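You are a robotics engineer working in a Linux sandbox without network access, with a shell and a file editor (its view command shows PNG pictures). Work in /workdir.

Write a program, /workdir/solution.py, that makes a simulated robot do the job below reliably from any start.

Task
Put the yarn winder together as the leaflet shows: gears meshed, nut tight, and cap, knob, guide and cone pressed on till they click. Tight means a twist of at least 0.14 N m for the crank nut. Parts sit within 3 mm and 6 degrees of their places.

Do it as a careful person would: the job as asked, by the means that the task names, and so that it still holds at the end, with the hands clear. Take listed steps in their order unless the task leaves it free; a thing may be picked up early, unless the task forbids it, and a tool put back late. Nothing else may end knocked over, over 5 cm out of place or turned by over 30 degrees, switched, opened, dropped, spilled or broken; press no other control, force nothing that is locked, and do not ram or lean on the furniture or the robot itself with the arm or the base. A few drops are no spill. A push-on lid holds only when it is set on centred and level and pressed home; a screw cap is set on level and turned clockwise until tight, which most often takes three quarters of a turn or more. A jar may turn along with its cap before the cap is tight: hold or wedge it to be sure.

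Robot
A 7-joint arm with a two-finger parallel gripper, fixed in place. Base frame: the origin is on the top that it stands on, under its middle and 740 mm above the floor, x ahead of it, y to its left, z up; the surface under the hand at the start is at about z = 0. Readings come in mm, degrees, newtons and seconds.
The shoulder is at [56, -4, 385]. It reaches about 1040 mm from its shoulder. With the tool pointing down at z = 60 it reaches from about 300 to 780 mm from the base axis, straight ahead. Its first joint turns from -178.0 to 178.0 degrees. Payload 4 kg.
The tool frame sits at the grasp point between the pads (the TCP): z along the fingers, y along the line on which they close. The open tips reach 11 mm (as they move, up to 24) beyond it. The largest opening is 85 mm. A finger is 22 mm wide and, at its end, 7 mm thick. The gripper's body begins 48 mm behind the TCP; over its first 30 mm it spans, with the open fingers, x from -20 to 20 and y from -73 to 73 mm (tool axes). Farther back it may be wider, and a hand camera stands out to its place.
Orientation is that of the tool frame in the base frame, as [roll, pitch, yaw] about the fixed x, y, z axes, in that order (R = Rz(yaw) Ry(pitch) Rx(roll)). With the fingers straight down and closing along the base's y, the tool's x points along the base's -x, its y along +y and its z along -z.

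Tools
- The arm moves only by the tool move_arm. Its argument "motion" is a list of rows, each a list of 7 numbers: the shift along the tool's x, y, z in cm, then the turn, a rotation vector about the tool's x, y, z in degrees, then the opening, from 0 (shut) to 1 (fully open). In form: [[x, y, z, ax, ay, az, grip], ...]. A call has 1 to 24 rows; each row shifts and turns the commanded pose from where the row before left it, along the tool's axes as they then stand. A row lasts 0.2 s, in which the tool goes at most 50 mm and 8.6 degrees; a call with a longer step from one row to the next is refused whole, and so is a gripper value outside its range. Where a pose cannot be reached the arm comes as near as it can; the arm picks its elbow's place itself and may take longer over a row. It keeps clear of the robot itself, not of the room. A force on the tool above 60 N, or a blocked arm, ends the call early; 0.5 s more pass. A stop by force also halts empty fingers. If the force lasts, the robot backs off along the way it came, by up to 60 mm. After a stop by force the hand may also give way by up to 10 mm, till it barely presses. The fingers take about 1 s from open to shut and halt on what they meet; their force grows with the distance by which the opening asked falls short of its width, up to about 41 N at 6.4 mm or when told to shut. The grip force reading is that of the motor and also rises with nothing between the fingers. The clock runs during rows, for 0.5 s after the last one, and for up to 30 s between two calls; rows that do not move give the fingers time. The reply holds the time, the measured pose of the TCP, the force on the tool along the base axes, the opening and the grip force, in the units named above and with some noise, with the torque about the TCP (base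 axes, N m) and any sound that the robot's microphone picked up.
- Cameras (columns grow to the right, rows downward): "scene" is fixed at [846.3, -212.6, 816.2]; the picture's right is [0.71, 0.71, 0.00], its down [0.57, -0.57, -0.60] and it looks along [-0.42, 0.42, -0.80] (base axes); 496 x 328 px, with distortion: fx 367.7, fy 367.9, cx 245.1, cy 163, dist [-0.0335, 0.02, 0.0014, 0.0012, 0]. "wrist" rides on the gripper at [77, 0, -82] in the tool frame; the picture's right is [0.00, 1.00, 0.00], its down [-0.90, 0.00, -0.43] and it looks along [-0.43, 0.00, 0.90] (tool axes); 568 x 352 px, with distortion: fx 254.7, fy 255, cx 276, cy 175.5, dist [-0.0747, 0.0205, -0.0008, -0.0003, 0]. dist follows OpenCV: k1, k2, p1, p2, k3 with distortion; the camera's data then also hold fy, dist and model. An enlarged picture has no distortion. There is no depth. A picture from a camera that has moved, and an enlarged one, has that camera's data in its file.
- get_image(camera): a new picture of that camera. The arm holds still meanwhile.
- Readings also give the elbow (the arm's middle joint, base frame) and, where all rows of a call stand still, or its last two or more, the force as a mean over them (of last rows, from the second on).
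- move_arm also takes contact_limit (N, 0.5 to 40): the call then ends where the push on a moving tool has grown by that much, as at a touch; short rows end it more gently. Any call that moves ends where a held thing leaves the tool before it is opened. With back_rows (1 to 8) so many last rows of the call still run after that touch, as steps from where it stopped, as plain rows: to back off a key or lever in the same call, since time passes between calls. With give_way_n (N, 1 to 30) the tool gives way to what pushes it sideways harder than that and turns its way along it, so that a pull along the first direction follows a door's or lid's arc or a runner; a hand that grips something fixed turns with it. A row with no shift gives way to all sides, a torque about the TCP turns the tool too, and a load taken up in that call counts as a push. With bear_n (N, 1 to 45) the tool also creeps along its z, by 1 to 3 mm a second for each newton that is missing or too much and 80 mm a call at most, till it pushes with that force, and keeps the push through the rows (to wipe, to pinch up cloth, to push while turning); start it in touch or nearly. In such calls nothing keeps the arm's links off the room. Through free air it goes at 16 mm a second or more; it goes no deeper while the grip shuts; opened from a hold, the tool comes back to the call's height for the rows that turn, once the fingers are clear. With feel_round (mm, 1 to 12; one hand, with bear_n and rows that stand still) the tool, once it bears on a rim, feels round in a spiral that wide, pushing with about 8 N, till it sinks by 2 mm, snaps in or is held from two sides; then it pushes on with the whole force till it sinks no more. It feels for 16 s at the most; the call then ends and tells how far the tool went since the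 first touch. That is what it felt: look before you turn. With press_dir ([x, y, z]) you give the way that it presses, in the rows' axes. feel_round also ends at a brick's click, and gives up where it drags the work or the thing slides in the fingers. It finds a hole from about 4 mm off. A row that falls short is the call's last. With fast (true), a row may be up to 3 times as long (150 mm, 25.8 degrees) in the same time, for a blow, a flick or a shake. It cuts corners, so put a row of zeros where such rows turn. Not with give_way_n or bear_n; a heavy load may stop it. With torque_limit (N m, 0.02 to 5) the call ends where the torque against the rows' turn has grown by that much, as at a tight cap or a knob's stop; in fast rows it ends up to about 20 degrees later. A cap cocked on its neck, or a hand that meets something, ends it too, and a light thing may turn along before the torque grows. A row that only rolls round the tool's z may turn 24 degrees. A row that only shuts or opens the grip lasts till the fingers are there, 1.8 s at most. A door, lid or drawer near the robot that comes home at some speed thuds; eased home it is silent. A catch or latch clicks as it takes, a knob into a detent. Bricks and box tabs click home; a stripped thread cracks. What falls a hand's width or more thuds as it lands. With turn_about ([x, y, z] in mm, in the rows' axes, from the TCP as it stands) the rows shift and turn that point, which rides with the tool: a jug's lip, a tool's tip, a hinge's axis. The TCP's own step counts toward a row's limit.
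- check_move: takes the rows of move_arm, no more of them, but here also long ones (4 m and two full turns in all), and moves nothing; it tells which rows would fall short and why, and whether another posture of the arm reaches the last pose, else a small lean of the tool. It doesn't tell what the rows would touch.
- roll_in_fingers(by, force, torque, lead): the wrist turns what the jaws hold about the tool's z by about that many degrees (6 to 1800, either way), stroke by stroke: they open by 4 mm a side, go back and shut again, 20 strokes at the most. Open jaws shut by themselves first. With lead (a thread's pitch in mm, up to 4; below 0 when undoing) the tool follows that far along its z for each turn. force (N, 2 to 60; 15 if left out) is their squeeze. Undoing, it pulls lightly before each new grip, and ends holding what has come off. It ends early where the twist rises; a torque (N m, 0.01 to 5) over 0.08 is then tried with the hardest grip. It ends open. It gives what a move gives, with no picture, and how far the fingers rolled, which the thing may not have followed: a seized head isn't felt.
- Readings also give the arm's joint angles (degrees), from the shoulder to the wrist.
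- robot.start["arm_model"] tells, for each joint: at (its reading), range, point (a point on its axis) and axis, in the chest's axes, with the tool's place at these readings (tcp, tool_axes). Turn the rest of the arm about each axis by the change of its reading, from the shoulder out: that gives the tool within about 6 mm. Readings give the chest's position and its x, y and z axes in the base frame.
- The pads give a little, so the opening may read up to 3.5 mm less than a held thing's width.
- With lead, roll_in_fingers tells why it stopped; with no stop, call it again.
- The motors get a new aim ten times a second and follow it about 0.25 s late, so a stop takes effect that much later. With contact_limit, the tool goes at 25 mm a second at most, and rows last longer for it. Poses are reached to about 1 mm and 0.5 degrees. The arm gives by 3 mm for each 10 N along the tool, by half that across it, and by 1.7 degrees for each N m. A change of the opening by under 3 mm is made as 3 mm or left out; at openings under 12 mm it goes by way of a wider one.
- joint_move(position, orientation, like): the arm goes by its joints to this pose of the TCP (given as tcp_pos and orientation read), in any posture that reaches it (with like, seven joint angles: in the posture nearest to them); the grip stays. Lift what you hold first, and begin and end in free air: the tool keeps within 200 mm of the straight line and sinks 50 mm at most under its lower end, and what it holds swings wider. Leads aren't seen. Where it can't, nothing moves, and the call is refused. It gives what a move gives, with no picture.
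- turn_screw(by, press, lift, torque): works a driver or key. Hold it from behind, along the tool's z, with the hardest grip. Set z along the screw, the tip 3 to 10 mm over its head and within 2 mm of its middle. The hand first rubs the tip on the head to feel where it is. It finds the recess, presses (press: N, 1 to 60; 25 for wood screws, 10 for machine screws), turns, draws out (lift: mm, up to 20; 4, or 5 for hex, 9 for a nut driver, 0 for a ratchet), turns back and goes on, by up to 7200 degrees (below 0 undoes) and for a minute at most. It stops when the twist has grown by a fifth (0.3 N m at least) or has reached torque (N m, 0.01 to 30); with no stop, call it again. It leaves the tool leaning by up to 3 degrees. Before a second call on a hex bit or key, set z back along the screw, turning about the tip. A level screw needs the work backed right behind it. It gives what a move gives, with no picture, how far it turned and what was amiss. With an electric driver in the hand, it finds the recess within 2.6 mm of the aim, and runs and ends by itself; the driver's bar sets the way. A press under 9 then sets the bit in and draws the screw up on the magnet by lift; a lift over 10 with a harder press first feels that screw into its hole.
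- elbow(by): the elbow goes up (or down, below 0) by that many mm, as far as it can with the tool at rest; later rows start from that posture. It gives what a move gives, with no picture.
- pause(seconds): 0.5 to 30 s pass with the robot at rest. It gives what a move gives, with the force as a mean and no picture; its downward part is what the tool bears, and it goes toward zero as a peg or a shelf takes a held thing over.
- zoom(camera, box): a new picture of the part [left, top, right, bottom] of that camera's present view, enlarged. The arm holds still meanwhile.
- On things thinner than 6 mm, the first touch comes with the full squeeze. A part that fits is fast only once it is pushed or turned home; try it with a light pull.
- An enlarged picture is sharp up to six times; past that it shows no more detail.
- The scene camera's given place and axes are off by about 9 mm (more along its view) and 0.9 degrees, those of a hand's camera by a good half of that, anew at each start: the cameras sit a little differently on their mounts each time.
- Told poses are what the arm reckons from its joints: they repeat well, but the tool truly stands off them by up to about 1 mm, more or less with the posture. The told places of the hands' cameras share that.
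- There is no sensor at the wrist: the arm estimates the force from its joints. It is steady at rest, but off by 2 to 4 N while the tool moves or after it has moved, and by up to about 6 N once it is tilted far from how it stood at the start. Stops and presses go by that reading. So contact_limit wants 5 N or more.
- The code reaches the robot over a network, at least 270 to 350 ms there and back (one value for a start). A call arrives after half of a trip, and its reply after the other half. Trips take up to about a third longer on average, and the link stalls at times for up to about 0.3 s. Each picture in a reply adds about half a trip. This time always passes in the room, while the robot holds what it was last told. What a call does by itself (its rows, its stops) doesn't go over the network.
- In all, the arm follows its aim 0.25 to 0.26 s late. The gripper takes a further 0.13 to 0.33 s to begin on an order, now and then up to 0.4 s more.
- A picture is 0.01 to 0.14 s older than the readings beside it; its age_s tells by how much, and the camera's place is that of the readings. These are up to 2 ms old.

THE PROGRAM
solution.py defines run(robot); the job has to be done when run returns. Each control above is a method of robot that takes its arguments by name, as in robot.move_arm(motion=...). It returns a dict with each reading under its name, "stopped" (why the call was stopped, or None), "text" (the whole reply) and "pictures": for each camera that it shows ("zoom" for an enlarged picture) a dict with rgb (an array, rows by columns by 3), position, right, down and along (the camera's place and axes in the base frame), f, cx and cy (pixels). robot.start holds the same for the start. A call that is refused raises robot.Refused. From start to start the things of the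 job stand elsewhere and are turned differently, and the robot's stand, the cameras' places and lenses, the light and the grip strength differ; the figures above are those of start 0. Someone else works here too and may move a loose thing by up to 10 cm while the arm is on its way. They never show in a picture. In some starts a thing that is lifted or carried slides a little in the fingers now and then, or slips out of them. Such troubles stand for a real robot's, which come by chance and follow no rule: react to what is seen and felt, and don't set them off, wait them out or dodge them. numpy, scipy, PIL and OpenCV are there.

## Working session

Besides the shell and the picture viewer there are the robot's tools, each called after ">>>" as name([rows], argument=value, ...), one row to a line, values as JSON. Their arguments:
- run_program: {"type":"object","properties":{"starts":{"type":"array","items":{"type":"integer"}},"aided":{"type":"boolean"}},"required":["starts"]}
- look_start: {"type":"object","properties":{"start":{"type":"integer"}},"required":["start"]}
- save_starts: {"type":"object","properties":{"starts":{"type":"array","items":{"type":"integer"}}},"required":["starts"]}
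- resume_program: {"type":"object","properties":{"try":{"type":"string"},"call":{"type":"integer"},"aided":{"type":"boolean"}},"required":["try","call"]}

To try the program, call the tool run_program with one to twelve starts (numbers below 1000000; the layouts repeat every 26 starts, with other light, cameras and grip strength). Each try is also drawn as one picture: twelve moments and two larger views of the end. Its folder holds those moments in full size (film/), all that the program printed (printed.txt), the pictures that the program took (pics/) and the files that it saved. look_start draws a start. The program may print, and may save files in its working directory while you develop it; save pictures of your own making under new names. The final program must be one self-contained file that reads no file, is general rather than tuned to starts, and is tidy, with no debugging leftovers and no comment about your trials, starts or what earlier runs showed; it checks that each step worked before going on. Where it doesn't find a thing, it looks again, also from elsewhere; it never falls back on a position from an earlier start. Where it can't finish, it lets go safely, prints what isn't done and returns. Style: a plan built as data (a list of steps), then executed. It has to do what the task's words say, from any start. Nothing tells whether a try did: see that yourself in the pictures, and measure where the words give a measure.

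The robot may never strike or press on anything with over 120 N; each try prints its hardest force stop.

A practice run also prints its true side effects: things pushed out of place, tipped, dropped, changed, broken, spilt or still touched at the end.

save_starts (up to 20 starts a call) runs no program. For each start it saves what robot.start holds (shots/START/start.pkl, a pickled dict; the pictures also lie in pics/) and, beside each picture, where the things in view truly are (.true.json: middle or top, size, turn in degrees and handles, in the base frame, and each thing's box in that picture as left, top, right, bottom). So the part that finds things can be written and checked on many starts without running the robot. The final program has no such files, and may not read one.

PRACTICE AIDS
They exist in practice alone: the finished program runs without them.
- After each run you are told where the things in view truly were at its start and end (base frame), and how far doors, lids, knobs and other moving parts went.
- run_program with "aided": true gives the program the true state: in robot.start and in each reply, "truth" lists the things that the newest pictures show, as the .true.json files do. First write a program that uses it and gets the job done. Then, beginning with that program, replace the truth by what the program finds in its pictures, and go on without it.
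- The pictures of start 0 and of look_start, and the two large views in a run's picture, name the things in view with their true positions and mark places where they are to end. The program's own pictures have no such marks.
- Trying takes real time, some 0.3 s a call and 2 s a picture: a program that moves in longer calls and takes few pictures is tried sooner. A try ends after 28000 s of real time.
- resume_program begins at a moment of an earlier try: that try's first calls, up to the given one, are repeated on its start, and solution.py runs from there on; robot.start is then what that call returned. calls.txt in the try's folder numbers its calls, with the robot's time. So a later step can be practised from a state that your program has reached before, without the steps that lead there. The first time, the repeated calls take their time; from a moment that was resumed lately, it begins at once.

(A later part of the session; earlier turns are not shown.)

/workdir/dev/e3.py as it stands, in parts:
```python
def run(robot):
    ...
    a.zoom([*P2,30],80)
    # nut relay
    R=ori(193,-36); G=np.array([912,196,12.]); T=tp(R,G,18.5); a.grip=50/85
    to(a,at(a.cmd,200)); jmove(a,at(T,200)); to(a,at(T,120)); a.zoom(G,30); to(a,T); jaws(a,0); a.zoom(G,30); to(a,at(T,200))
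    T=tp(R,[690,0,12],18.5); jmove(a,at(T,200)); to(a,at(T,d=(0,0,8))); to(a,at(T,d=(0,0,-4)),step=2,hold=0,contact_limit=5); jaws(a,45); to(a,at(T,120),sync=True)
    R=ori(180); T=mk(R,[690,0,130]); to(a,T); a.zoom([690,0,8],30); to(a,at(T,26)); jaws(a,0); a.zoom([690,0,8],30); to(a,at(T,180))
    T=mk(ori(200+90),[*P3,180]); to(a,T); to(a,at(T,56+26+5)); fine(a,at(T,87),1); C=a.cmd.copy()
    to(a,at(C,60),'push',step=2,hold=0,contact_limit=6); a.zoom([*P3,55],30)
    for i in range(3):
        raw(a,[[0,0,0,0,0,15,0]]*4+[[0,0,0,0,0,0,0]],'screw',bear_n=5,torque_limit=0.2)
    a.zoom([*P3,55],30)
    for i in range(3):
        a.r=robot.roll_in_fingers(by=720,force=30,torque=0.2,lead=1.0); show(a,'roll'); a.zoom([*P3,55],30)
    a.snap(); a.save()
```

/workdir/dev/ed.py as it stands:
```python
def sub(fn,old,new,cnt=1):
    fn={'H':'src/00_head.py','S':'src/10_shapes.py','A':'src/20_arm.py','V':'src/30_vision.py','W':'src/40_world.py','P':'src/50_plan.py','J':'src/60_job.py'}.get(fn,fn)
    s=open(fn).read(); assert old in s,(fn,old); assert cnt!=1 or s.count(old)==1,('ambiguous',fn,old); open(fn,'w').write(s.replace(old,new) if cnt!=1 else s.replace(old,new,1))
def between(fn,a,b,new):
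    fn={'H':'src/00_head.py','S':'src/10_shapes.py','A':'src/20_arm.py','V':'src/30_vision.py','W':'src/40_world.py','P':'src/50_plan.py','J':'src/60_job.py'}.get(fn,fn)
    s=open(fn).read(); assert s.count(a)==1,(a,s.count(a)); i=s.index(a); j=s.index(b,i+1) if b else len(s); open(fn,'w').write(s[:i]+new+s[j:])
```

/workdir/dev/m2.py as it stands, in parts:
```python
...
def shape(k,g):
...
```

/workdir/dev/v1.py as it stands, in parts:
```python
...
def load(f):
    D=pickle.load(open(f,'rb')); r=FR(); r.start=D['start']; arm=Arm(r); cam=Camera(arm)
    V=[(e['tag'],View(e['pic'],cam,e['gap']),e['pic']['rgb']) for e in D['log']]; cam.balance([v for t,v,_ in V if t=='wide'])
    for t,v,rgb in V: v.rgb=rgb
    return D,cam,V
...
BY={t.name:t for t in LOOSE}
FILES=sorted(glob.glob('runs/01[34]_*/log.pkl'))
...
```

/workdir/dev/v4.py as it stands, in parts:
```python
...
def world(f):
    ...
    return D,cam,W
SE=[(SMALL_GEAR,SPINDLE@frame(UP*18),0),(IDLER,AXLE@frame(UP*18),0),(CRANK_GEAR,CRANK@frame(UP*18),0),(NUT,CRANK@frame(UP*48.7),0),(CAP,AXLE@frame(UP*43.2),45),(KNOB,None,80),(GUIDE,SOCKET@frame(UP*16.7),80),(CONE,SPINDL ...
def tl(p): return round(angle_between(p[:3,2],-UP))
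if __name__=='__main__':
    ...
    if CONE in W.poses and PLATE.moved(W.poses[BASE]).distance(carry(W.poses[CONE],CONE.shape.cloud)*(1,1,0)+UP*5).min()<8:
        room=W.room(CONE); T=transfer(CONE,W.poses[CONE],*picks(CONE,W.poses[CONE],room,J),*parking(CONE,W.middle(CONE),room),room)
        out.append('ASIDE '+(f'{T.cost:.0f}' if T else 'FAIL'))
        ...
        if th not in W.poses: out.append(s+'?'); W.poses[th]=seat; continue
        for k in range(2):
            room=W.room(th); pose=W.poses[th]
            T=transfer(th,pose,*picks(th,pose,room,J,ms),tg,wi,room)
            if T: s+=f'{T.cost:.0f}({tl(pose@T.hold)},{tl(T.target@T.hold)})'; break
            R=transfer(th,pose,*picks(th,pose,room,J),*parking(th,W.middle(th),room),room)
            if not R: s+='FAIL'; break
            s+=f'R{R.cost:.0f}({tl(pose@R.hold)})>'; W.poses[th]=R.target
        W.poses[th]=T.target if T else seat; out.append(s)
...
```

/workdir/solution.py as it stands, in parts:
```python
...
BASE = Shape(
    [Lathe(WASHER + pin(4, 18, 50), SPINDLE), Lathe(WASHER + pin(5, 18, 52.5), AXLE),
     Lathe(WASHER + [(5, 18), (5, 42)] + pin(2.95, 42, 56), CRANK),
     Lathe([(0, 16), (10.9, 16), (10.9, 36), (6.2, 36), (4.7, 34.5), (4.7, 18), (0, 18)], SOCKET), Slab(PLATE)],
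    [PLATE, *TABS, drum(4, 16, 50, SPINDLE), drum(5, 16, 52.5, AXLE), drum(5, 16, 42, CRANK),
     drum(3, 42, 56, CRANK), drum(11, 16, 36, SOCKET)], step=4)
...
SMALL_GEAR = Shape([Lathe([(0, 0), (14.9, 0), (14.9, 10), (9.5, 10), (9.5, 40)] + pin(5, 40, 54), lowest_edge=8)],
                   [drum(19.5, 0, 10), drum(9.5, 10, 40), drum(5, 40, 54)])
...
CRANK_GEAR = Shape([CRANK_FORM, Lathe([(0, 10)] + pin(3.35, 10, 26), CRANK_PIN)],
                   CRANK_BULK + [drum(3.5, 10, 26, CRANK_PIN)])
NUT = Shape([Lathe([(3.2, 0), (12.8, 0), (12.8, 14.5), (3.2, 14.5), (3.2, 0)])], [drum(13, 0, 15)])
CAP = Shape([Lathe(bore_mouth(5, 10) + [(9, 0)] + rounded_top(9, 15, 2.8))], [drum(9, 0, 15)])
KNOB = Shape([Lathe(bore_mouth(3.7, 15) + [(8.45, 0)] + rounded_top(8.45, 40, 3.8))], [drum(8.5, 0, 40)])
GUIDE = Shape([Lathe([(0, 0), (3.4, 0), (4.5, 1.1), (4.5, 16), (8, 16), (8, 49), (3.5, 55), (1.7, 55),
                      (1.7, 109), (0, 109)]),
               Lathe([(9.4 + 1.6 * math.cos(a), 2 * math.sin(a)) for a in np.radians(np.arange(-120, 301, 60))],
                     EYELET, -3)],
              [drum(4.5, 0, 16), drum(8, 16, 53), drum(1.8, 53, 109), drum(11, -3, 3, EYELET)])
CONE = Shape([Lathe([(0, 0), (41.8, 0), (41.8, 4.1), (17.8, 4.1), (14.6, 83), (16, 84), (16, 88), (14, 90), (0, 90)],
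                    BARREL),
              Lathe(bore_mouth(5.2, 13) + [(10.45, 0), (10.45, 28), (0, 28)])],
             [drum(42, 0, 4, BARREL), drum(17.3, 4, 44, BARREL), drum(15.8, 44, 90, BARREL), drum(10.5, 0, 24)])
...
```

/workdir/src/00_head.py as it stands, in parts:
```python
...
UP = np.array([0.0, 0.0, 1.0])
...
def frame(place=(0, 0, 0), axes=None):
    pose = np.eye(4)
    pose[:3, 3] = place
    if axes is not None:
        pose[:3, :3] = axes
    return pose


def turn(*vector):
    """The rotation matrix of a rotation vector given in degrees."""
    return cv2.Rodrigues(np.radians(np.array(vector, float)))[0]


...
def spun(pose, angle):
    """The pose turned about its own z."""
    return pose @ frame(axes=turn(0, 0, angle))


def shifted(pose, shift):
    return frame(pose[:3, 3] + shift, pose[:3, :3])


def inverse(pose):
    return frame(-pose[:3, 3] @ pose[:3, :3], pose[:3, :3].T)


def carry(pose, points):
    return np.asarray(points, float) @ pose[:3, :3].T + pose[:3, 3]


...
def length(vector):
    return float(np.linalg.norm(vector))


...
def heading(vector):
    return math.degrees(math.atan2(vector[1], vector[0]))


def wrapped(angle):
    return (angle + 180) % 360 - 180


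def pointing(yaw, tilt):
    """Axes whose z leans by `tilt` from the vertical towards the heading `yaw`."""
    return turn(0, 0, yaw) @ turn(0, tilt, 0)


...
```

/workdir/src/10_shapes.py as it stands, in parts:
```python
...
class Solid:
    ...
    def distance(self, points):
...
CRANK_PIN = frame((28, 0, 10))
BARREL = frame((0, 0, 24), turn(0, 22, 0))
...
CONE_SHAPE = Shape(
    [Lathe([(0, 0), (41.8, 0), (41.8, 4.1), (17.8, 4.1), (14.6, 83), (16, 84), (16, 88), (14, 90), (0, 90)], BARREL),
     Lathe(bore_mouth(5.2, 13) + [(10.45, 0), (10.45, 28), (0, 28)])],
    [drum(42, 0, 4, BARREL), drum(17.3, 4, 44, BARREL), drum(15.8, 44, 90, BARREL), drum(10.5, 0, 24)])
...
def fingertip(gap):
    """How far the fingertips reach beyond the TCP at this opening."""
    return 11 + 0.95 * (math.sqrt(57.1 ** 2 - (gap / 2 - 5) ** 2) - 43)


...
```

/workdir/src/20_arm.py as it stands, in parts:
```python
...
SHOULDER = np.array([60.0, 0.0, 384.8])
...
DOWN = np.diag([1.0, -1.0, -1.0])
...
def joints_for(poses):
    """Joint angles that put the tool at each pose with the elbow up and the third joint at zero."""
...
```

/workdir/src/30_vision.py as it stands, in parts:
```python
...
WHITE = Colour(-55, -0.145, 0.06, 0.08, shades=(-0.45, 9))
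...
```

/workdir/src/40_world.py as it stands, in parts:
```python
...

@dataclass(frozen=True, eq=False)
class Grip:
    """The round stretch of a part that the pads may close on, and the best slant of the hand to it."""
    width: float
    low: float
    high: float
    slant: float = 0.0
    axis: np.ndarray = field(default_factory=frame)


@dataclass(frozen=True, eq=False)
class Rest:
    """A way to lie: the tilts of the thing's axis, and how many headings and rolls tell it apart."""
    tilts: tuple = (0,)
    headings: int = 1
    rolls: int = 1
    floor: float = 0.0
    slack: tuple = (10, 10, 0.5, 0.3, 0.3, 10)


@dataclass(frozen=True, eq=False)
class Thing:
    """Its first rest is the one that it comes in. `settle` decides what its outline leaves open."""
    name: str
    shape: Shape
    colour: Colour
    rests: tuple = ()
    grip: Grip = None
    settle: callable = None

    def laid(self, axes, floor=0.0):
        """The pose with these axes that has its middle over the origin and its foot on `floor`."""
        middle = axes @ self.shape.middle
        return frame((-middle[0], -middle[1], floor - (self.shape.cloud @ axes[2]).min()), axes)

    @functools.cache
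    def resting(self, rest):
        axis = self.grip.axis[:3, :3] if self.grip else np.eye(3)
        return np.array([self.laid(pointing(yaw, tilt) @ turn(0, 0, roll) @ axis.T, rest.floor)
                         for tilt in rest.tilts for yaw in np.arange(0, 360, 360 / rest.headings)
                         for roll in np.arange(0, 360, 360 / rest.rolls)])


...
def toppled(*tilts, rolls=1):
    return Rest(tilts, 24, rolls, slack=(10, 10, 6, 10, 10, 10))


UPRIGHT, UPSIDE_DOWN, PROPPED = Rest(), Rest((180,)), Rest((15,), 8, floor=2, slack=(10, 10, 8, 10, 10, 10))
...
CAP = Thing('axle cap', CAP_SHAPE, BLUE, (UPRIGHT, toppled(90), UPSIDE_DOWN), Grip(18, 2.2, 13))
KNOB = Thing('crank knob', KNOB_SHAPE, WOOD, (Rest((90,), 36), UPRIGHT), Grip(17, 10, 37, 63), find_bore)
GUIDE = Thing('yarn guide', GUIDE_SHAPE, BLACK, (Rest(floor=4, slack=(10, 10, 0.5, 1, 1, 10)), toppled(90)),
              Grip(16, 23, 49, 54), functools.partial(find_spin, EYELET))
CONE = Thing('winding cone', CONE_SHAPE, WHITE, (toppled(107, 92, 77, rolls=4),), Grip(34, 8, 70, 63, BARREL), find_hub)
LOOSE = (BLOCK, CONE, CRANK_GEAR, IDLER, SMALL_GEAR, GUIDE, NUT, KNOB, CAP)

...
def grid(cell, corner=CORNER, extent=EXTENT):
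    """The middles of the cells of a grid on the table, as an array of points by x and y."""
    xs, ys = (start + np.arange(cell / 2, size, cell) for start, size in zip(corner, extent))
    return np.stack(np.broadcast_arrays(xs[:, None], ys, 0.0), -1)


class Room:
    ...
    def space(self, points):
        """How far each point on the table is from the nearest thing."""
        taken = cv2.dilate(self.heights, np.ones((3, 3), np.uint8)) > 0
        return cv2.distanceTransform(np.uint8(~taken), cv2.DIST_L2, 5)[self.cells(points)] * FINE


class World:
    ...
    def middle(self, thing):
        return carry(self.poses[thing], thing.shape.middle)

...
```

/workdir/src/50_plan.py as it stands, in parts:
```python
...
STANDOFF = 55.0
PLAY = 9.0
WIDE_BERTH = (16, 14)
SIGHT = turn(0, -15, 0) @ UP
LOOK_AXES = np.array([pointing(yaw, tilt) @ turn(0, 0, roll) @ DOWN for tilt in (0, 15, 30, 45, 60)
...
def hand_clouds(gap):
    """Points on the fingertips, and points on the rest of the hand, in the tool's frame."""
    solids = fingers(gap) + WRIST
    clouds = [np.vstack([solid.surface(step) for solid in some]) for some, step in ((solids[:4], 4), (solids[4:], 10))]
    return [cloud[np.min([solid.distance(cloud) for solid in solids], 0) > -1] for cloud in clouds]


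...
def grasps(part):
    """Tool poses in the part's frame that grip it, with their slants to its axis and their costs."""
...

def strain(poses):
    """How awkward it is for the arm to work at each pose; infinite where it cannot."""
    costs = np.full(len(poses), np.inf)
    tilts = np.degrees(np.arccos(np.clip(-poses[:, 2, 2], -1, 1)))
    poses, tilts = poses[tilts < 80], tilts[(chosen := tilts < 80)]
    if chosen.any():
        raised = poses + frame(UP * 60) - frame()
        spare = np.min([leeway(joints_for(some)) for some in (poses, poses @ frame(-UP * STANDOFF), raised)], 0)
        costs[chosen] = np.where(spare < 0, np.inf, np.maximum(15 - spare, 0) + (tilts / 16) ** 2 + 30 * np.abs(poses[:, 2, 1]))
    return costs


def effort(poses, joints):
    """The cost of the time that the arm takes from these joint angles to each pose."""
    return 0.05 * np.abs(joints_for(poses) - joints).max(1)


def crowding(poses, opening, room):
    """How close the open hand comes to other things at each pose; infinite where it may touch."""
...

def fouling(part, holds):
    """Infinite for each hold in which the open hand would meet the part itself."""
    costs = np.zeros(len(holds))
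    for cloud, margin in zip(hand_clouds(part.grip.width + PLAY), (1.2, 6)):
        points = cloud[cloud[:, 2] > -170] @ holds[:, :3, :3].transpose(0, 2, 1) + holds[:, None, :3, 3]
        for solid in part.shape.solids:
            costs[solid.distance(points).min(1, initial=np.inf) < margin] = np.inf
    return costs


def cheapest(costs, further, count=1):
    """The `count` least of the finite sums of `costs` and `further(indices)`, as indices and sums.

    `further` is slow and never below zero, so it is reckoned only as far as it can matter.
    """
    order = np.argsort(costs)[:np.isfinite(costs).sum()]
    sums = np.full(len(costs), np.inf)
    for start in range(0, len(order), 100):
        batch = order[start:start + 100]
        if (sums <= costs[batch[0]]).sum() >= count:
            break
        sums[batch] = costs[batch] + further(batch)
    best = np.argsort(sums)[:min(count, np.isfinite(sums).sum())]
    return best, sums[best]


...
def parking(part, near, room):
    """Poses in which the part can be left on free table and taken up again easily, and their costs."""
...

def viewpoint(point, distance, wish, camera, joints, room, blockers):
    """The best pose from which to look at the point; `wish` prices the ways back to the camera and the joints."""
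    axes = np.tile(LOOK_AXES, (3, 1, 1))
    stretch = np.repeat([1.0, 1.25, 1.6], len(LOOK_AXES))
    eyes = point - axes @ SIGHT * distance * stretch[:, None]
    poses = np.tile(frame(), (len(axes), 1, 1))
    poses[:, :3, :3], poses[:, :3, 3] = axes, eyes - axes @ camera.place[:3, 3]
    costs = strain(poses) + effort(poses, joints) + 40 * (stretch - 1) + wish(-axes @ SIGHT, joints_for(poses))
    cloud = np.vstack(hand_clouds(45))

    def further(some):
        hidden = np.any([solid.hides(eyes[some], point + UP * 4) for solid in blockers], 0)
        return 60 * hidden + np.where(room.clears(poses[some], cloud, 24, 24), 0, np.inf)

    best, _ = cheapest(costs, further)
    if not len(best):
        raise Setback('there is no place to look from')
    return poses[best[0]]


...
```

View /workdir/out/a.png

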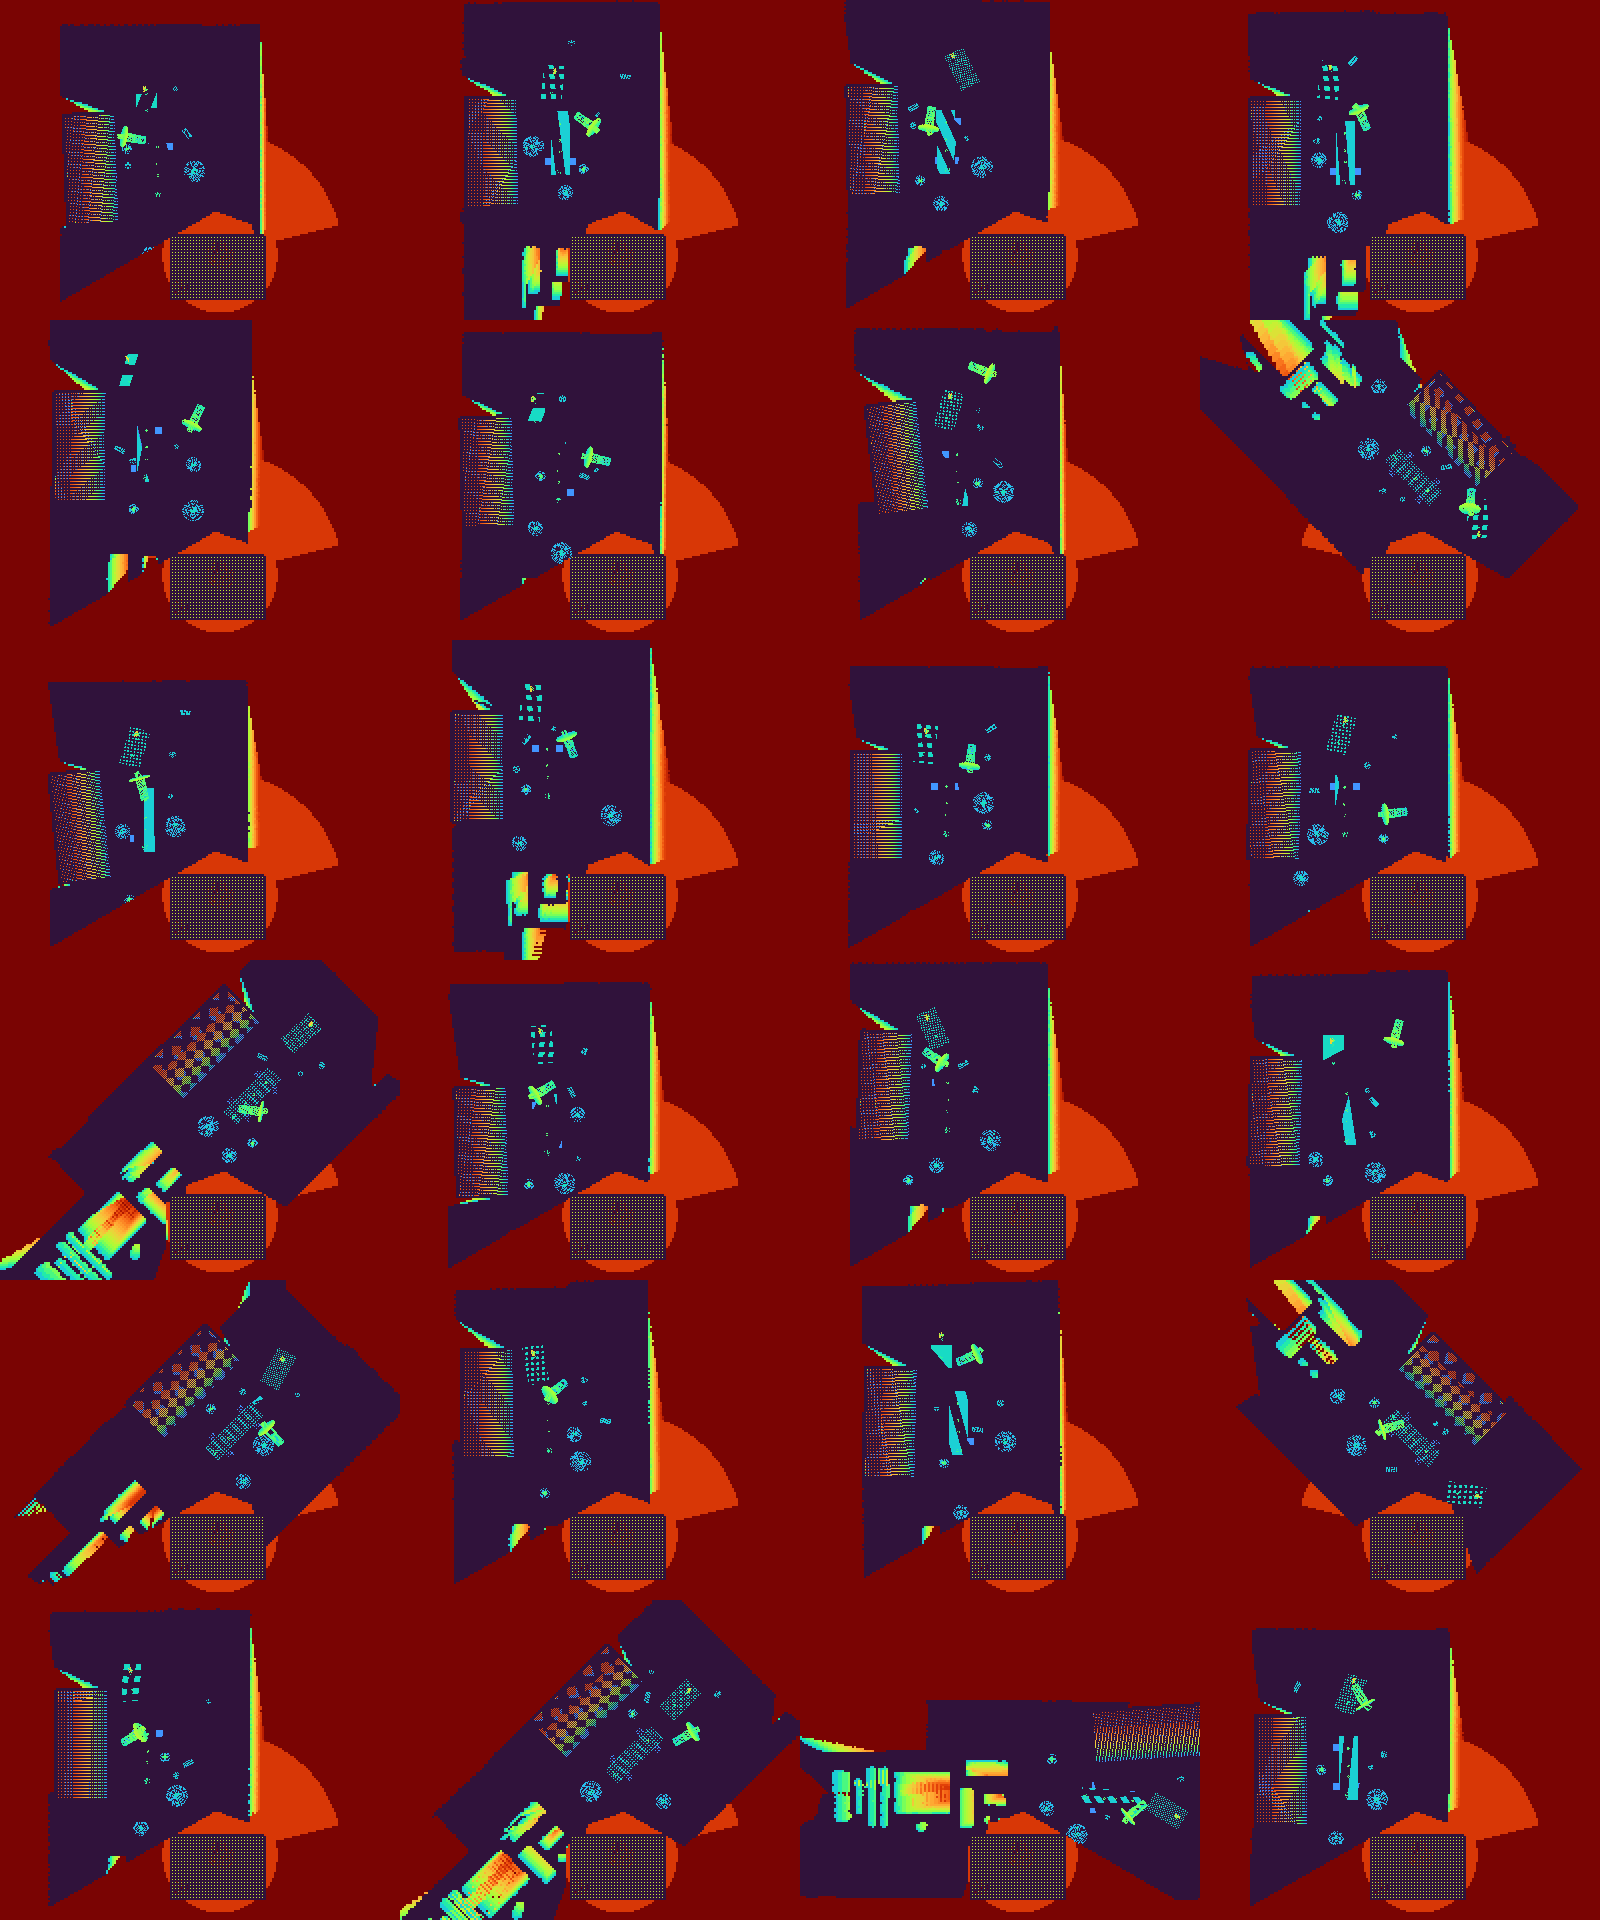

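```bash
cd /workdir && cat > /tmp/d.py <<'E'
import sys; sys.path.insert(0,'dev')
from v4 import *
J=np.array([30,30,0,90,0,60,0.])
D,cam,W=world([f for f in FILES if f[14:16]=='53'][0])
for th,pl,ms in SE[:5]: W.poses[th]=spun(W.poses[BASE]@pl,-45)
room=W.room(KNOB); seat=W.poses[CRANK_GEAR]@CRANK_PIN
H,sl,c=grasps(KNOB); print(len(H))
tg,wi=parking(KNOB,W.middle(KNOB),room); P=tg[wi.argmin()]
a=strain(seat@H)+crowding(seat@H,26,room); b=strain(P@H)+crowding(P@H,26,room)
for i in range(0,len(H),24):
    p=H[i]; tip=carry(p,UP*fingertip(17))
    if 50<sl[i]<95 and p[2,0]>0: print(sl[i],'tip',tip.round(1),'c',round(c[i]),'seat',a[i:i+24].min().round(),np.isfinite(a[i:i+24]).sum(),'pick',b[i:i+24].min().round(),np.isfinite(b[i:i+24]).sum(),fouling(KNOB,H[i:i+1]))
E
OMP_NUM_THREADS=1 python /tmp/d.py
```

```text
6312
54 tip [ 0.   0.  18.9] c 14 seat inf 0 pick inf 0 [0.]
54 tip [ 0.   0.  22.9] c 15 seat inf 0 pick inf 0 [0.]
54 tip [ 0.   0.  28.9] c 23 seat inf 0 pick inf 0 [0.]
54 tip [-1.6  0.  18.9] c 10 seat inf 0 pick inf 0 [0.]
54 tip [-1.6  0.  22.9] c 11 seat inf 0 pick inf 0 [0.]
54 tip [-1.6  0.  28.9] c 20 seat inf 0 pick inf 0 [0.]
54 tip [-3.2  0.  18.9] c 5 seat inf 0 pick inf 0 [0.]
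54 tip [-3.2  0.  22.9] c 7 seat inf 0 pick inf 0 [0.]
54 tip [-3.2  0.  28.9] c 17 seat inf 0 pick inf 0 [0.]
54 tip [-6.5  0.  18.9] c 2 seat inf 0 pick inf 0 [0.]
54 tip [-6.5  0.  22.9] c 3 seat inf 0 pick inf 0 [0.]
54 tip [-6.5  0.  28.9] c 11 seat inf 0 pick inf 0 [0.]
54 tip [-10.5   0.   18.9] c 2 seat inf 0 pick inf 0 [0.]
54 tip [-10.5   0.   22.9] c 5 seat inf 0 pick inf 0 [0.]
54 tip [-10.5   0.   28.9] c 13 seat inf 0 pick inf 0 [0.]
63 tip [ 0.   0.  19.8] c 14 seat inf 0 pick inf 0 [0.]
63 tip [ 0.   0.  23.8] c 15 seat inf 0 pick inf 0 [0.]
63 tip [-1.8  0.  19.8] c 9 seat inf 0 pick inf 0 [0.]
63 tip [-1.8  0.  23.8] c 11 seat inf 0 pick inf 0 [0.]
63 tip [-1.8  0.  29.8] c 18 seat inf 0 pick inf 0 [0.]
63 tip [-3.6  0.  19.8] c 4 seat inf 0 pick inf 0 [0.]
63 tip [-3.6  0.  23.8] c 5 seat inf 0 pick inf 0 [0.]
63 tip [-3.6  0.  29.8] c 14 seat inf 0 pick inf 0 [0.]
63 tip [-7.1  0.  19.8] c 0 seat inf 0 pick inf 0 [0.]
63 tip [-7.1  0.  23.8] c 1 seat inf 0 pick inf 0 [0.]
63 tip [-7.1  0.  29.8] c 9 seat inf 0 pick inf 0 [0.]
63 tip [-11.6   0.   19.8] c 0 seat inf 0 pick inf 0 [0.]
63 tip [-11.6   0.   23.8] c 3 seat inf 0 pick inf 0 [0.]
63 tip [-11.6   0.   29.8] c 10 seat inf 0 pick inf 0 [0.]
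72 tip [ 0.   0.  20.5] c 20 seat inf 0 pick inf 0 [0.]
72 tip [ 0.   0.  24.5] c 21 seat inf 0 pick inf 0 [0.]
72 tip [-1.9  0.  20.5] c 12 seat inf 0 pick inf 0 [0.]
72 tip [-1.9  0.  24.5] c 13 seat inf 0 pick inf 0 [0.]
72 tip [-1.9  0.  30.5] c 20 seat inf 0 pick inf 0 [0.]
72 tip [-3.8  0.  20.5] c 5 seat inf 0 pick inf 0 [0.]
72 tip [-3.8  0.  24.5] c 6 seat inf 0 pick inf 0 [0.]
72 tip [-3.8  0.  30.5] c 13 seat inf 0 pick inf 0 [0.]
72 tip [-7.6  0.  20.5] c 2 seat inf 0 pick inf 0 [0.]
72 tip [-7.6  0.  24.5] c 3 seat inf 0 pick inf 0 [0.]
72 tip [-7.6  0.  30.5] c 11 seat inf 0 pick inf 0 [0.]
72 tip [-12.4   0.   20.5] c 2 seat inf 0 pick inf 0 [0.]
72 tip [-12.4   0.   24.5] c 4 seat inf 0 pick inf 0 [0.]
72 tip [-12.4   0.   30.5] c 12 seat inf 0 pick inf 0 [0.]
90 tip [-2.  0. 21.] c 12 seat inf 0 pick 10.0 2 [0.]
90 tip [-2.  0. 25.] c 13 seat inf 0 pick 10.0 2 [0.]
90 tip [-2.  0. 31.] c 19 seat inf 0 pick 9.0 2 [0.]
90 tip [-4.  0. 21.] c 10 seat inf 0 pick inf 0 [0.]
90 tip [-4.  0. 25.] c 11 seat inf 0 pick inf 0 [0.]
90 tip [-4.  0. 31.] c 17 seat inf 0 pick inf 0 [0.]
90 tip [-8.  0. 21.] c 7 seat inf 0 pick inf 0 [0.]
90 tip [-8.  0. 25.] c 8 seat inf 0 pick inf 0 [0.]
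90 tip [-8.  0. 31.] c 14 seat inf 0 pick inf 0 [0.]
90 tip [-13.   0.  21.] c 7 seat inf 0 pick inf 0 [0.]
90 tip [-13.   0.  25.] c 8 seat inf 0 pick inf 0 [0.]
90 tip [-13.   0.  31.] c 14 seat inf 0 pick inf 0 [0.]
```

```bash
cd /workdir && cat > /tmp/d.py <<'E'
import sys; sys.path.insert(0,'dev')
from v4 import *
for f in FILES:
    D,cam,W=world(f); out=[]
    for th in (KNOB,CONE):
        p=W.middle(th)-SHOULDER; ax=(W.poses[th]@th.grip.axis)[:3,2]
        out.append(f'{th.name[-4:]} r={np.hypot(*p[:2]):.0f} gam={wrapped(heading(ax)-heading(p)):.0f}')
    out.append(' '.join(f'{th.name.split()[-1][:3]}{np.hypot(*(W.middle(th)-SHOULDER)[:2]):.0f}' for th in (SMALL_GEAR,IDLER,CRANK_GEAR,NUT,CAP,GUIDE) if th in W.poses))
    out.append(f'far {max(length(W.middle(t)-W.middle(BASE)) for t in LOOSE if t in W.poses):.0f}')
    print(f[14:16],' | '.join(out))
import json
for s in (12,20,38):
    T={}
    for fn in glob.glob(f'shots/{s}/pics/*.true.json'):
        d=json.load(open(fn)); d=d if isinstance(d,list) else d.get('things',d)
        for t in d: T[t['name']]=t
    print(s,[(n,round(np.hypot(t['centre'][0]-60,t['centre'][1])),round(wrapped(t['yaw']-heading(np.array(t['centre'])-SHOULDER)))) for n,t in T.items() if n in BY])
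E
OMP_NUM_THREADS=1 python /tmp/d.py
```

```text
52 knob r=505 gam=-156 | cone r=593 gam=-138 | gea566 gea281 gea351 nut516 cap690 gui730 | far 352
53 knob r=715 gam=86 | cone r=548 gam=41 | gea374 gea333 gea557 nut873 cap572 gui780 | far 405
54 knob r=729 gam=-100 | cone r=651 gam=-43 | gea500 gea378 gea384 nut671 cap514 gui842 | far 349
55 knob r=823 gam=117 | cone r=604 gam=-179 | gea349 gea556 gea355 nut616 cap681 gui835 | far 370
56 knob r=644 gam=-155 | cone r=636 gam=-35 | gea436 gea455 gea282 nut578 cap543 gui941 | far 375
57 knob r=420 gam=52 | cone r=477 gam=-115 | gea509 gea389 gea250 nut742 cap429 gui785 | far 319
58 knob r=456 gam=-142 | cone r=825 gam=56 | gea405 gea274 gea340 nut614 cap681 gui768 | far 419
59 knob r=445 gam=110 | cone r=351 gam=29 | gea498 gea772 gea545 nut368 cap312 gui287 | far 388
60 knob r=743 gam=76 | cone r=537 gam=159 | gea363 gea466 gea329 nut595 cap443 gui725 | far 457
61 knob r=727 gam=-69 | cone r=639 gam=-178 | gea567 gea454 gea322 nut653 cap716 gui897 | far 326
62 knob r=677 gam=-68 | cone r=584 gam=-28 | gea309 gea366 gea397 nut567 cap536 gui757 | far 360
63 knob r=594 gam=-139 | cone r=344 gam=-101 | gea269 gea482 gea477 nut560 cap642 gui760 | far 348
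65 knob r=654 gam=-99 | cone r=431 gam=99 | gea316 gea242 gea358 nut722 cap651 gui844 | far 372
66 knob r=529 gam=3 | cone r=581 gam=-91 | gea385 gea437 gea256 nut671 cap282 gui802 | far 381
67 knob r=645 gam=-81 | cone r=709 gam=27 | gea469 gea390 gea323 nut533 cap710 gui875 | far 353
68 knob r=490 gam=21 | cone r=734 gam=-24 | gea396 gea474 gea248 nut377 cap541 gui780 | far 371
69 knob r=558 gam=-35 | cone r=454 gam=-110 | gea507 gea234 gea400 nut583 cap640 gui746 | far 351
70 knob r=461 gam=-105 | cone r=643 gam=-76 | gea346 gea444 gea335 nut637 cap547 gui808 | far 292
71 knob r=456 gam=62 | cone r=734 gam=99 | gea421 gea253 gea380 nut535 cap608 gui861 | far 362
73 knob r=287 gam=-116 | cone r=456 gam=-89 | gea562 gea647 gea441 nut426 cap450 gui278 | far 355
74 knob r=390 gam=-83 | cone r=581 gam=85 | gea451 gea335 gea294 nut364 cap615 gui821 | far 341
75 knob r=641 gam=-2 | cone r=547 gam=149 | gea567 gea276 gea280 nut753 cap743 gui714 | far 413
76 knob r=849 gam=-144 | cone r=484 gam=18 | gea405 gea214 gea241 nut711 cap380 gui648 | far 442
77 knob r=834 gam=120 | cone r=670 gam=9 | gea523 gea343 gea281 nut428 cap404 gui745 | far 383
12 [('small gear', 262, 94), ('idler gear', 464, -158), ('crank gear', 462, 71), ('crank nut', 623, -101), ('axle cap', 707, 123), ('crank knob', 781, -143), ('yarn guide', 848, -23), ('winding cone', 638, 172)]
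20 [('small gear', 354, -71), ('idler gear', 490, -160), ('crank gear', 234, -14), ('crank nut', 811, -45), ('axle cap', 668, -173), ('crank knob', 395, 175), ('yarn guide', 829, -19), ('winding cone', 625, 132)]
38 [('small gear', 262, 94), ('idler gear', 464, -158), ('crank gear', 462, 71), ('crank nut', 623, -101), ('axle cap', 707, 123), ('crank knob', 781, -143), ('yarn guide', 848, -23), ('winding cone', 638, 172)]
```

```bash
cd /workdir && python - <<'E'
import sys; sys.path.insert(0,'dev')
from ed import *
between('W',"@dataclass(frozen=True, eq=False)\nclass Grip","@dataclass(frozen=True, eq=False)\nclass Rest",'''@dataclass(frozen=True, eq=False)
class Grip:
    """The round stretch of a part that the pads may close on, and its length if it can be held by its ends."""
    width: float
    low: float
    high: float
    ends: float = 0.0
    axis: np.ndarray = field(default_factory=frame)


''')
sub('W',"Grip(17, 10, 37, 63)","Grip(17, 10, 37, ends=40)")
sub('W',"Grip(16, 23, 49, 54)","Grip(16, 23, 49)")
sub('W',"CONE = Thing('winding cone', CONE_SHAPE, WHITE, (toppled(107, 92, 77, rolls=4),), Grip(34, 8, 70, 63, BARREL), find_hub)",
 "CONE = Thing('winding cone', CONE_SHAPE, WHITE, (toppled(107, 92, 77, rolls=4),),\n             Grip(33, 8, 80, axis=BARREL), find_hub)")
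between('P',"@functools.cache\ndef grasps","def strain",'''@dataclass
class Holds:
    """Ways to hold a part at one width: the tool's poses in the part's frame, and their costs."""
    width: float
    poses: np.ndarray
    costs: np.ndarray


@functools.cache
def side_holds(part, most_slant):
    """The holds across the part's round stretch, with the hand slanting from its axis by no more than this."""
    grip, found = part.grip, []
    tip = fingertip(grip.width)
    axis = np.outer(np.arange(grip.low, grip.high, 0.5), UP)
    for slant, depth, rise in itertools.product(SLANTS, (-3, 0, 2, 4, 8, 13), (0, 4, 10, 26, 46)):
        axes = turn(0, slant, 0) @ DOWN
        height = grip.low + rise - depth * axes[2, 2] + 11 * abs(axes[2, 0])
        pose = frame(UP * height, axes) @ frame(UP * (depth - tip))
        across, _, along = carry(inverse(pose), axis).T
        held = (np.abs(across) < 10) & (along < tip - 1) & (along > tip - 36)
        if held.sum() >= 12 and slant <= most_slant and (slant or not depth):
            cost = 0.3 * rise + max(0, 20 - held.sum() / 2) + 3 * max(0, 0.25 * grip.width - (tip - along[held]).mean())
            for flip, price in ((180, 0), (0, 25)) if slant else ((0, 0),):
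                found += [(spun(grip.axis, angle) @ spun(pose, flip), cost + price) for angle in range(0, 360, 15)]
    return Holds(grip.width, *map(np.array, zip(*found)))


@functools.cache
def end_holds(part):
    """The holds with a pad on each end of the part."""
    span = part.grip.ends
    found = [(frame(UP * span / 2, turn(0, 0, angle) @ turn(side, 0, 0)) @ frame((aside, 0, 5 - fingertip(span))), abs(aside))
             for angle in range(0, 360, 10) for side in (-90, 90) for aside in (-7, -4, 0, 4, 7)]
    return Holds(span, *map(np.array, zip(*found)))


''')
sub('P',"PLAY = 9.0\n","PLAY = 9.0\nSLANTS = (0, 18, 36, 45, 54, 63, 72, 90, 108, 126, 144)\n")
between('P',"def fouling","def cheapest",'''def fouling(part, holds, opening):
    """Infinite for each hold in which the open hand would meet the part itself."""
    costs = np.zeros(len(holds))
    for cloud, margin in zip(hand_clouds(opening), (1.2, 6)):
        points = cloud[cloud[:, 2] > -170] @ holds[:, :3, :3].transpose(0, 2, 1) + holds[:, None, :3, 3]
        for solid in part.shape.solids:
            costs[solid.distance(points).min(1) < margin] = np.inf
    return costs


''')
between('P',"@dataclass\nclass Transfer","def viewpoint",'''@dataclass
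class Transfer:
    """A hold on a part, at some width, and the pose to bring the part to."""
    part: Thing
    width: float
    hold: np.ndarray
    target: np.ndarray
    cost: float


def picks(part, pose, holds, room, joints, count):
    """The best of the holds for taking the part where it is."""
    poses, opening = pose @ holds.poses, holds.width + PLAY

    def further(some):
        costs = crowding(poses[some], opening, room)
        costs[np.isfinite(costs)] += fouling(part, holds.poses[some[np.isfinite(costs)]], opening)
        return costs

    best, costs = cheapest(holds.costs + strain(poses) + effort(poses, joints), further, count)
    return Holds(holds.width, holds.poses[best], costs)


def transfer(part, pose, holds, targets, wishes, room):
    """The best pair of a hold and a target for the part at `pose`, or None."""
    if not len(holds.poses):
        return None
    poses = (targets @ holds.poses[:, None]).reshape(-1, 4, 4)
    starts = np.repeat(joints_for(pose @ holds.poses), len(targets), 0)
    best, costs = cheapest((holds.costs[:, None] + wishes).ravel() + strain(poses),
                           lambda some: effort(poses[some], starts[some]) + crowding(poses[some], holds.width + PLAY, room))
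    if not len(best):
        return None
    hold, target = divmod(best[0], len(targets))
    return Transfer(part, holds.width, holds.poses[hold], targets[target], costs[0])


def parking(part, near, room):
    """Poses in which the part can be left on free table and taken up again easily, and their costs."""
    spots = grid(16, SHOULDER[:2] - (300, 700), (1000, 1400)).reshape(-1, 3)
    spare = room.space(spots) - part.shape.radius
    costs = (0.03 * np.linalg.norm(spots - near, axis=1) + 0.4 * np.maximum(80 - spare, 0)
             + 0.3 * np.maximum(np.abs(np.linalg.norm(spots - SHOULDER * (1, 1, 0), axis=1) - 490) - 80, 0))
    costs[spare < 25] = np.inf
    targets, wishes = [], []
    for _ in range(2):
        spot, cost = spots[costs.argmin()], costs.min()
        costs[np.linalg.norm(spots - spot, axis=1) < 120] = np.inf
        for tilt in (rest.tilts[0] for rest in part.rests if not rest.floor and rest is not UPSIDE_DOWN):
            for away, roll in itertools.product(range(-150, 181, 30) if tilt else (0,), range(0, 360, 15)):
                axes = pointing(heading(SHOULDER - spot) + away, tilt) @ turn(0, 0, roll) @ part.grip.axis[:3, :3].T
                targets.append(shifted(part.laid(axes), spot))
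                wishes.append(cost + (70 + 0.3 * abs(abs(away) - 75) if tilt else 0))
    return np.array(targets), np.array(wishes)


''')
s=open('dev/v4.py').read()
s=s.replace("def tl(p)","""def aside(W,th,J):
    room=W.room(th); pose=W.poses[th]; tg=parking(th,W.middle(th),room)
    for H in [side_holds(th,180)]+([end_holds(th)] if th.grip.ends else []):
        T=transfer(th,pose,picks(th,pose,H,room,J,60),*tg,room)
        if T: return T
def tl(p)""")
s=s.replace("room=W.room(CONE); T=transfer(CONE,W.poses[CONE],*picks(CONE,W.poses[CONE],room,J),*parking(CONE,W.middle(CONE),room),room)","T=aside(W,CONE,J)")
s=s.replace("T=transfer(th,pose,*picks(th,pose,room,J,ms),tg,wi,room)\n            if T:","T=transfer(th,pose,picks(th,pose,side_holds(th,ms),room,J,300),tg,wi,room)\n            if T and (k or T.cost<80):")
s=s.replace("R=transfer(th,pose,*picks(th,pose,room,J),*parking(th,W.middle(th),room),room)","R=aside(W,th,J)").replace("range(2):","range(3):")
s=s.replace("s+=f'R{R.cost:.0f}({tl(pose@R.hold)})>'","s+=f'R{R.cost:.0f}({tl(pose@R.hold)},{tl(R.target@R.hold)}{\"E\" if R.width==40 else \"\"})>'").replace("frame(UP*58),100)","frame(UP*58),90)").replace("(KNOB,None,80)","(KNOB,None,72)")
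open('dev/v4.py','w').write(s)
E
export OMP_NUM_THREADS=1; time python dev/v4.py
```

```text
52 gear:R40(18,18)>4(0,0) gear:FAIL gear:21(0,0) nut:12(0,0) cap:24(0,0) knob:46(18,72) guid:44(36,36) cone:R100(18,17)>127(68,74) 16s
53 gear:4(0,0) gear:23(0,0) gear:18(0,0) nut:R41(36,36)>12(0,0) cap:70(18,18) knob:R90(0,0)>R80(0,0)>R80(0,0)> guid:30(36,36) cone:48(18,71) 6s
54 ASIDE 97 gear:2(0,0) gear:22(0,0) gear:15(0,0) nut:12(0,0) cap:20(0,0) knob:70(36,54) guid:21(36,36) cone:R84(17,17)>R84(17,17)>R84(17,17)> 9s
55 gear:4(0,0) gear:20(0,0) gear:16(0,0) nut:11(0,0) cap:23(0,0) knob:R95(30,0E)>101(36,54) guid:29(36,36) cone:62(51,60) 5s
56 gear:3(0,0) gear:13(0,0) gear:27(0,0) nut:31(0,0) cap:13(0,0) knob:R93(0,0)>R38(36,54)>13(0,0) guid:46(45,45) cone:51(25,71) 6s
57 gear:2(0,0) gear:22(0,0) gear:R77(36,36)>15(0,0) nut:R29(18,18)>12(0,0) cap:55(18,18) knob:R129(36,36)>R80(0,0)>R80(0,0)> guid:43(45,45) cone:32(35,51) 8s
58 gear:3(0,0) gear:35(0,0) gear:21(0,0) nut:12(0,0) cap:24(0,0) knob:59(18,72) guid:37(35,36) cone:71(50,71) 4s
59 gear:2(0,0) gear:R31(18,18)>21(0,0) gear:16(0,0) nut:13(0,0) cap:27(0,0) knob:R94(0,0)>R82(0,0)>R82(0,0)> guid:59(36,36) cone:R109(11,1)>63(23,79) 8s
60 ASIDE 100 gear:FAIL gear:20(0,0) gear:17(0,0) nut:12(0,0) cap:21(0,0) knob:R101(15,0)>35(36,54) guid:44(37,36) cone:40(44,59) 6s
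61 ASIDE 102 gear:2(0,0) gear:22(0,0) gear:20(0,0) nut:12(0,0) cap:28(0,0) knob:R96(18,18)>47(45,45) guid:27(45,45) cone:34(35,57) 5s
62 gear:9(0,0) gear:22(0,0) gear:16(0,0) nut:14(0,0) cap:21(0,0) knob:R85(0,0)>R80(0,0)>R80(0,0)> guid:42(36,36) cone:43(17,71) 6s
63 gear:17(0,0) gear:23(0,0) gear:16(0,0) nut:11(0,0) cap:23(0,0) knob:57(18,72) guid:39(37,36) cone:38(35,51) 5s
65 ASIDE 93 gear:8(0,0) gear:R54(18,18)>22(0,0) gear:19(0,0) nut:25(0,0) cap:23(0,0) knob:57(36,54) guid:36(36,36) cone:46(44,70) 6s
66 ASIDE 99 gear:4(0,0) gear:13(0,0) gear:R62(18,18)>16(0,0) nut:13(0,0) cap:26(0,0) knob:42(18,72) guid:41(36,36) cone:R88(1,1)>R88(1,1)>R88(1,1)> 11s
67 ASIDE 105 gear:4(0,0) gear:22(0,0) gear:18(0,0) nut:11(0,0) cap:24(0,0) knob:53(27,63) guid:26(36,36) cone:35(44,54) 6s
68 gear:4(0,0) gear:21(0,0) gear:R52(18,18)>19(0,0) nut:14(0,0) cap:29(18,18) knob:41(27,63) guid:38(36,36) cone:R101(12,1)>63(23,79) 6s
69 gear:3(0,0) gear:R51(18,18)>24(0,0) gear:29(0,0) nut:12(0,0) cap:24(0,0) knob:R70(27,63)>13(0,0) guid:40(37,36) cone:32(35,51) 6s
70 ASIDE 107 gear:4(0,0) gear:21(0,0) gear:21(0,0) nut:12(0,0) cap:21(0,0) knob:R81(18,18)>R80(18,18)>R80(18,18)> guid:29(37,36) cone:54(35,68) 7s
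71 gear:3(0,0) gear:R57(36,36)>15(0,0) gear:15(0,0) nut:11(0,0) cap:15(0,0) knob:R83(0,0)>80(27,63) guid:34(36,36) cone:48(35,68) 4s
73 ASIDE 104 gear:3(0,0) gear:23(0,0) gear:20(0,0) nut:15(0,0) cap:21(0,0) knob:R72(27,63)>17(0,0) guid:52(36,36) cone:R86(17,17)>94(46,75) 7s
74 ASIDE 105 gear:2(0,0) gear:23(0,0) gear:28(0,0) nut:14(0,0) cap:22(0,0) knob:50(18,72) guid:38(36,36) cone:40(44,60) 6s
75 gear:4(0,0) gear:34(0,0) gear:30(0,0) nut:R30(18,18)>14(0,0) cap:30(18,18) knob:R92(0,0)>R80(0,0)>R80(0,0)> guid:42(37,36) cone:45(20,68) 7s
76 ASIDE 114 gear:4(0,0) gear:R55(36,36)>22(0,0) gear:R79(36,36)>22(0,0) nut:18(0,0) cap:24(0,0) knob:45(36,54) guid:39(45,45) cone:R97(17,17)>80(53,74) 8s
77 gear:2(0,0) gear:R51(18,18)>23(0,0) gear:26(0,0) nut:12(0,0) cap:22(0,0) knob:R100(30,0E)>38(18,72) guid:FAIL cone:49(12,75) 5s
real	2m49.796s
user	2m47.644s
sys	0m1.828s
```

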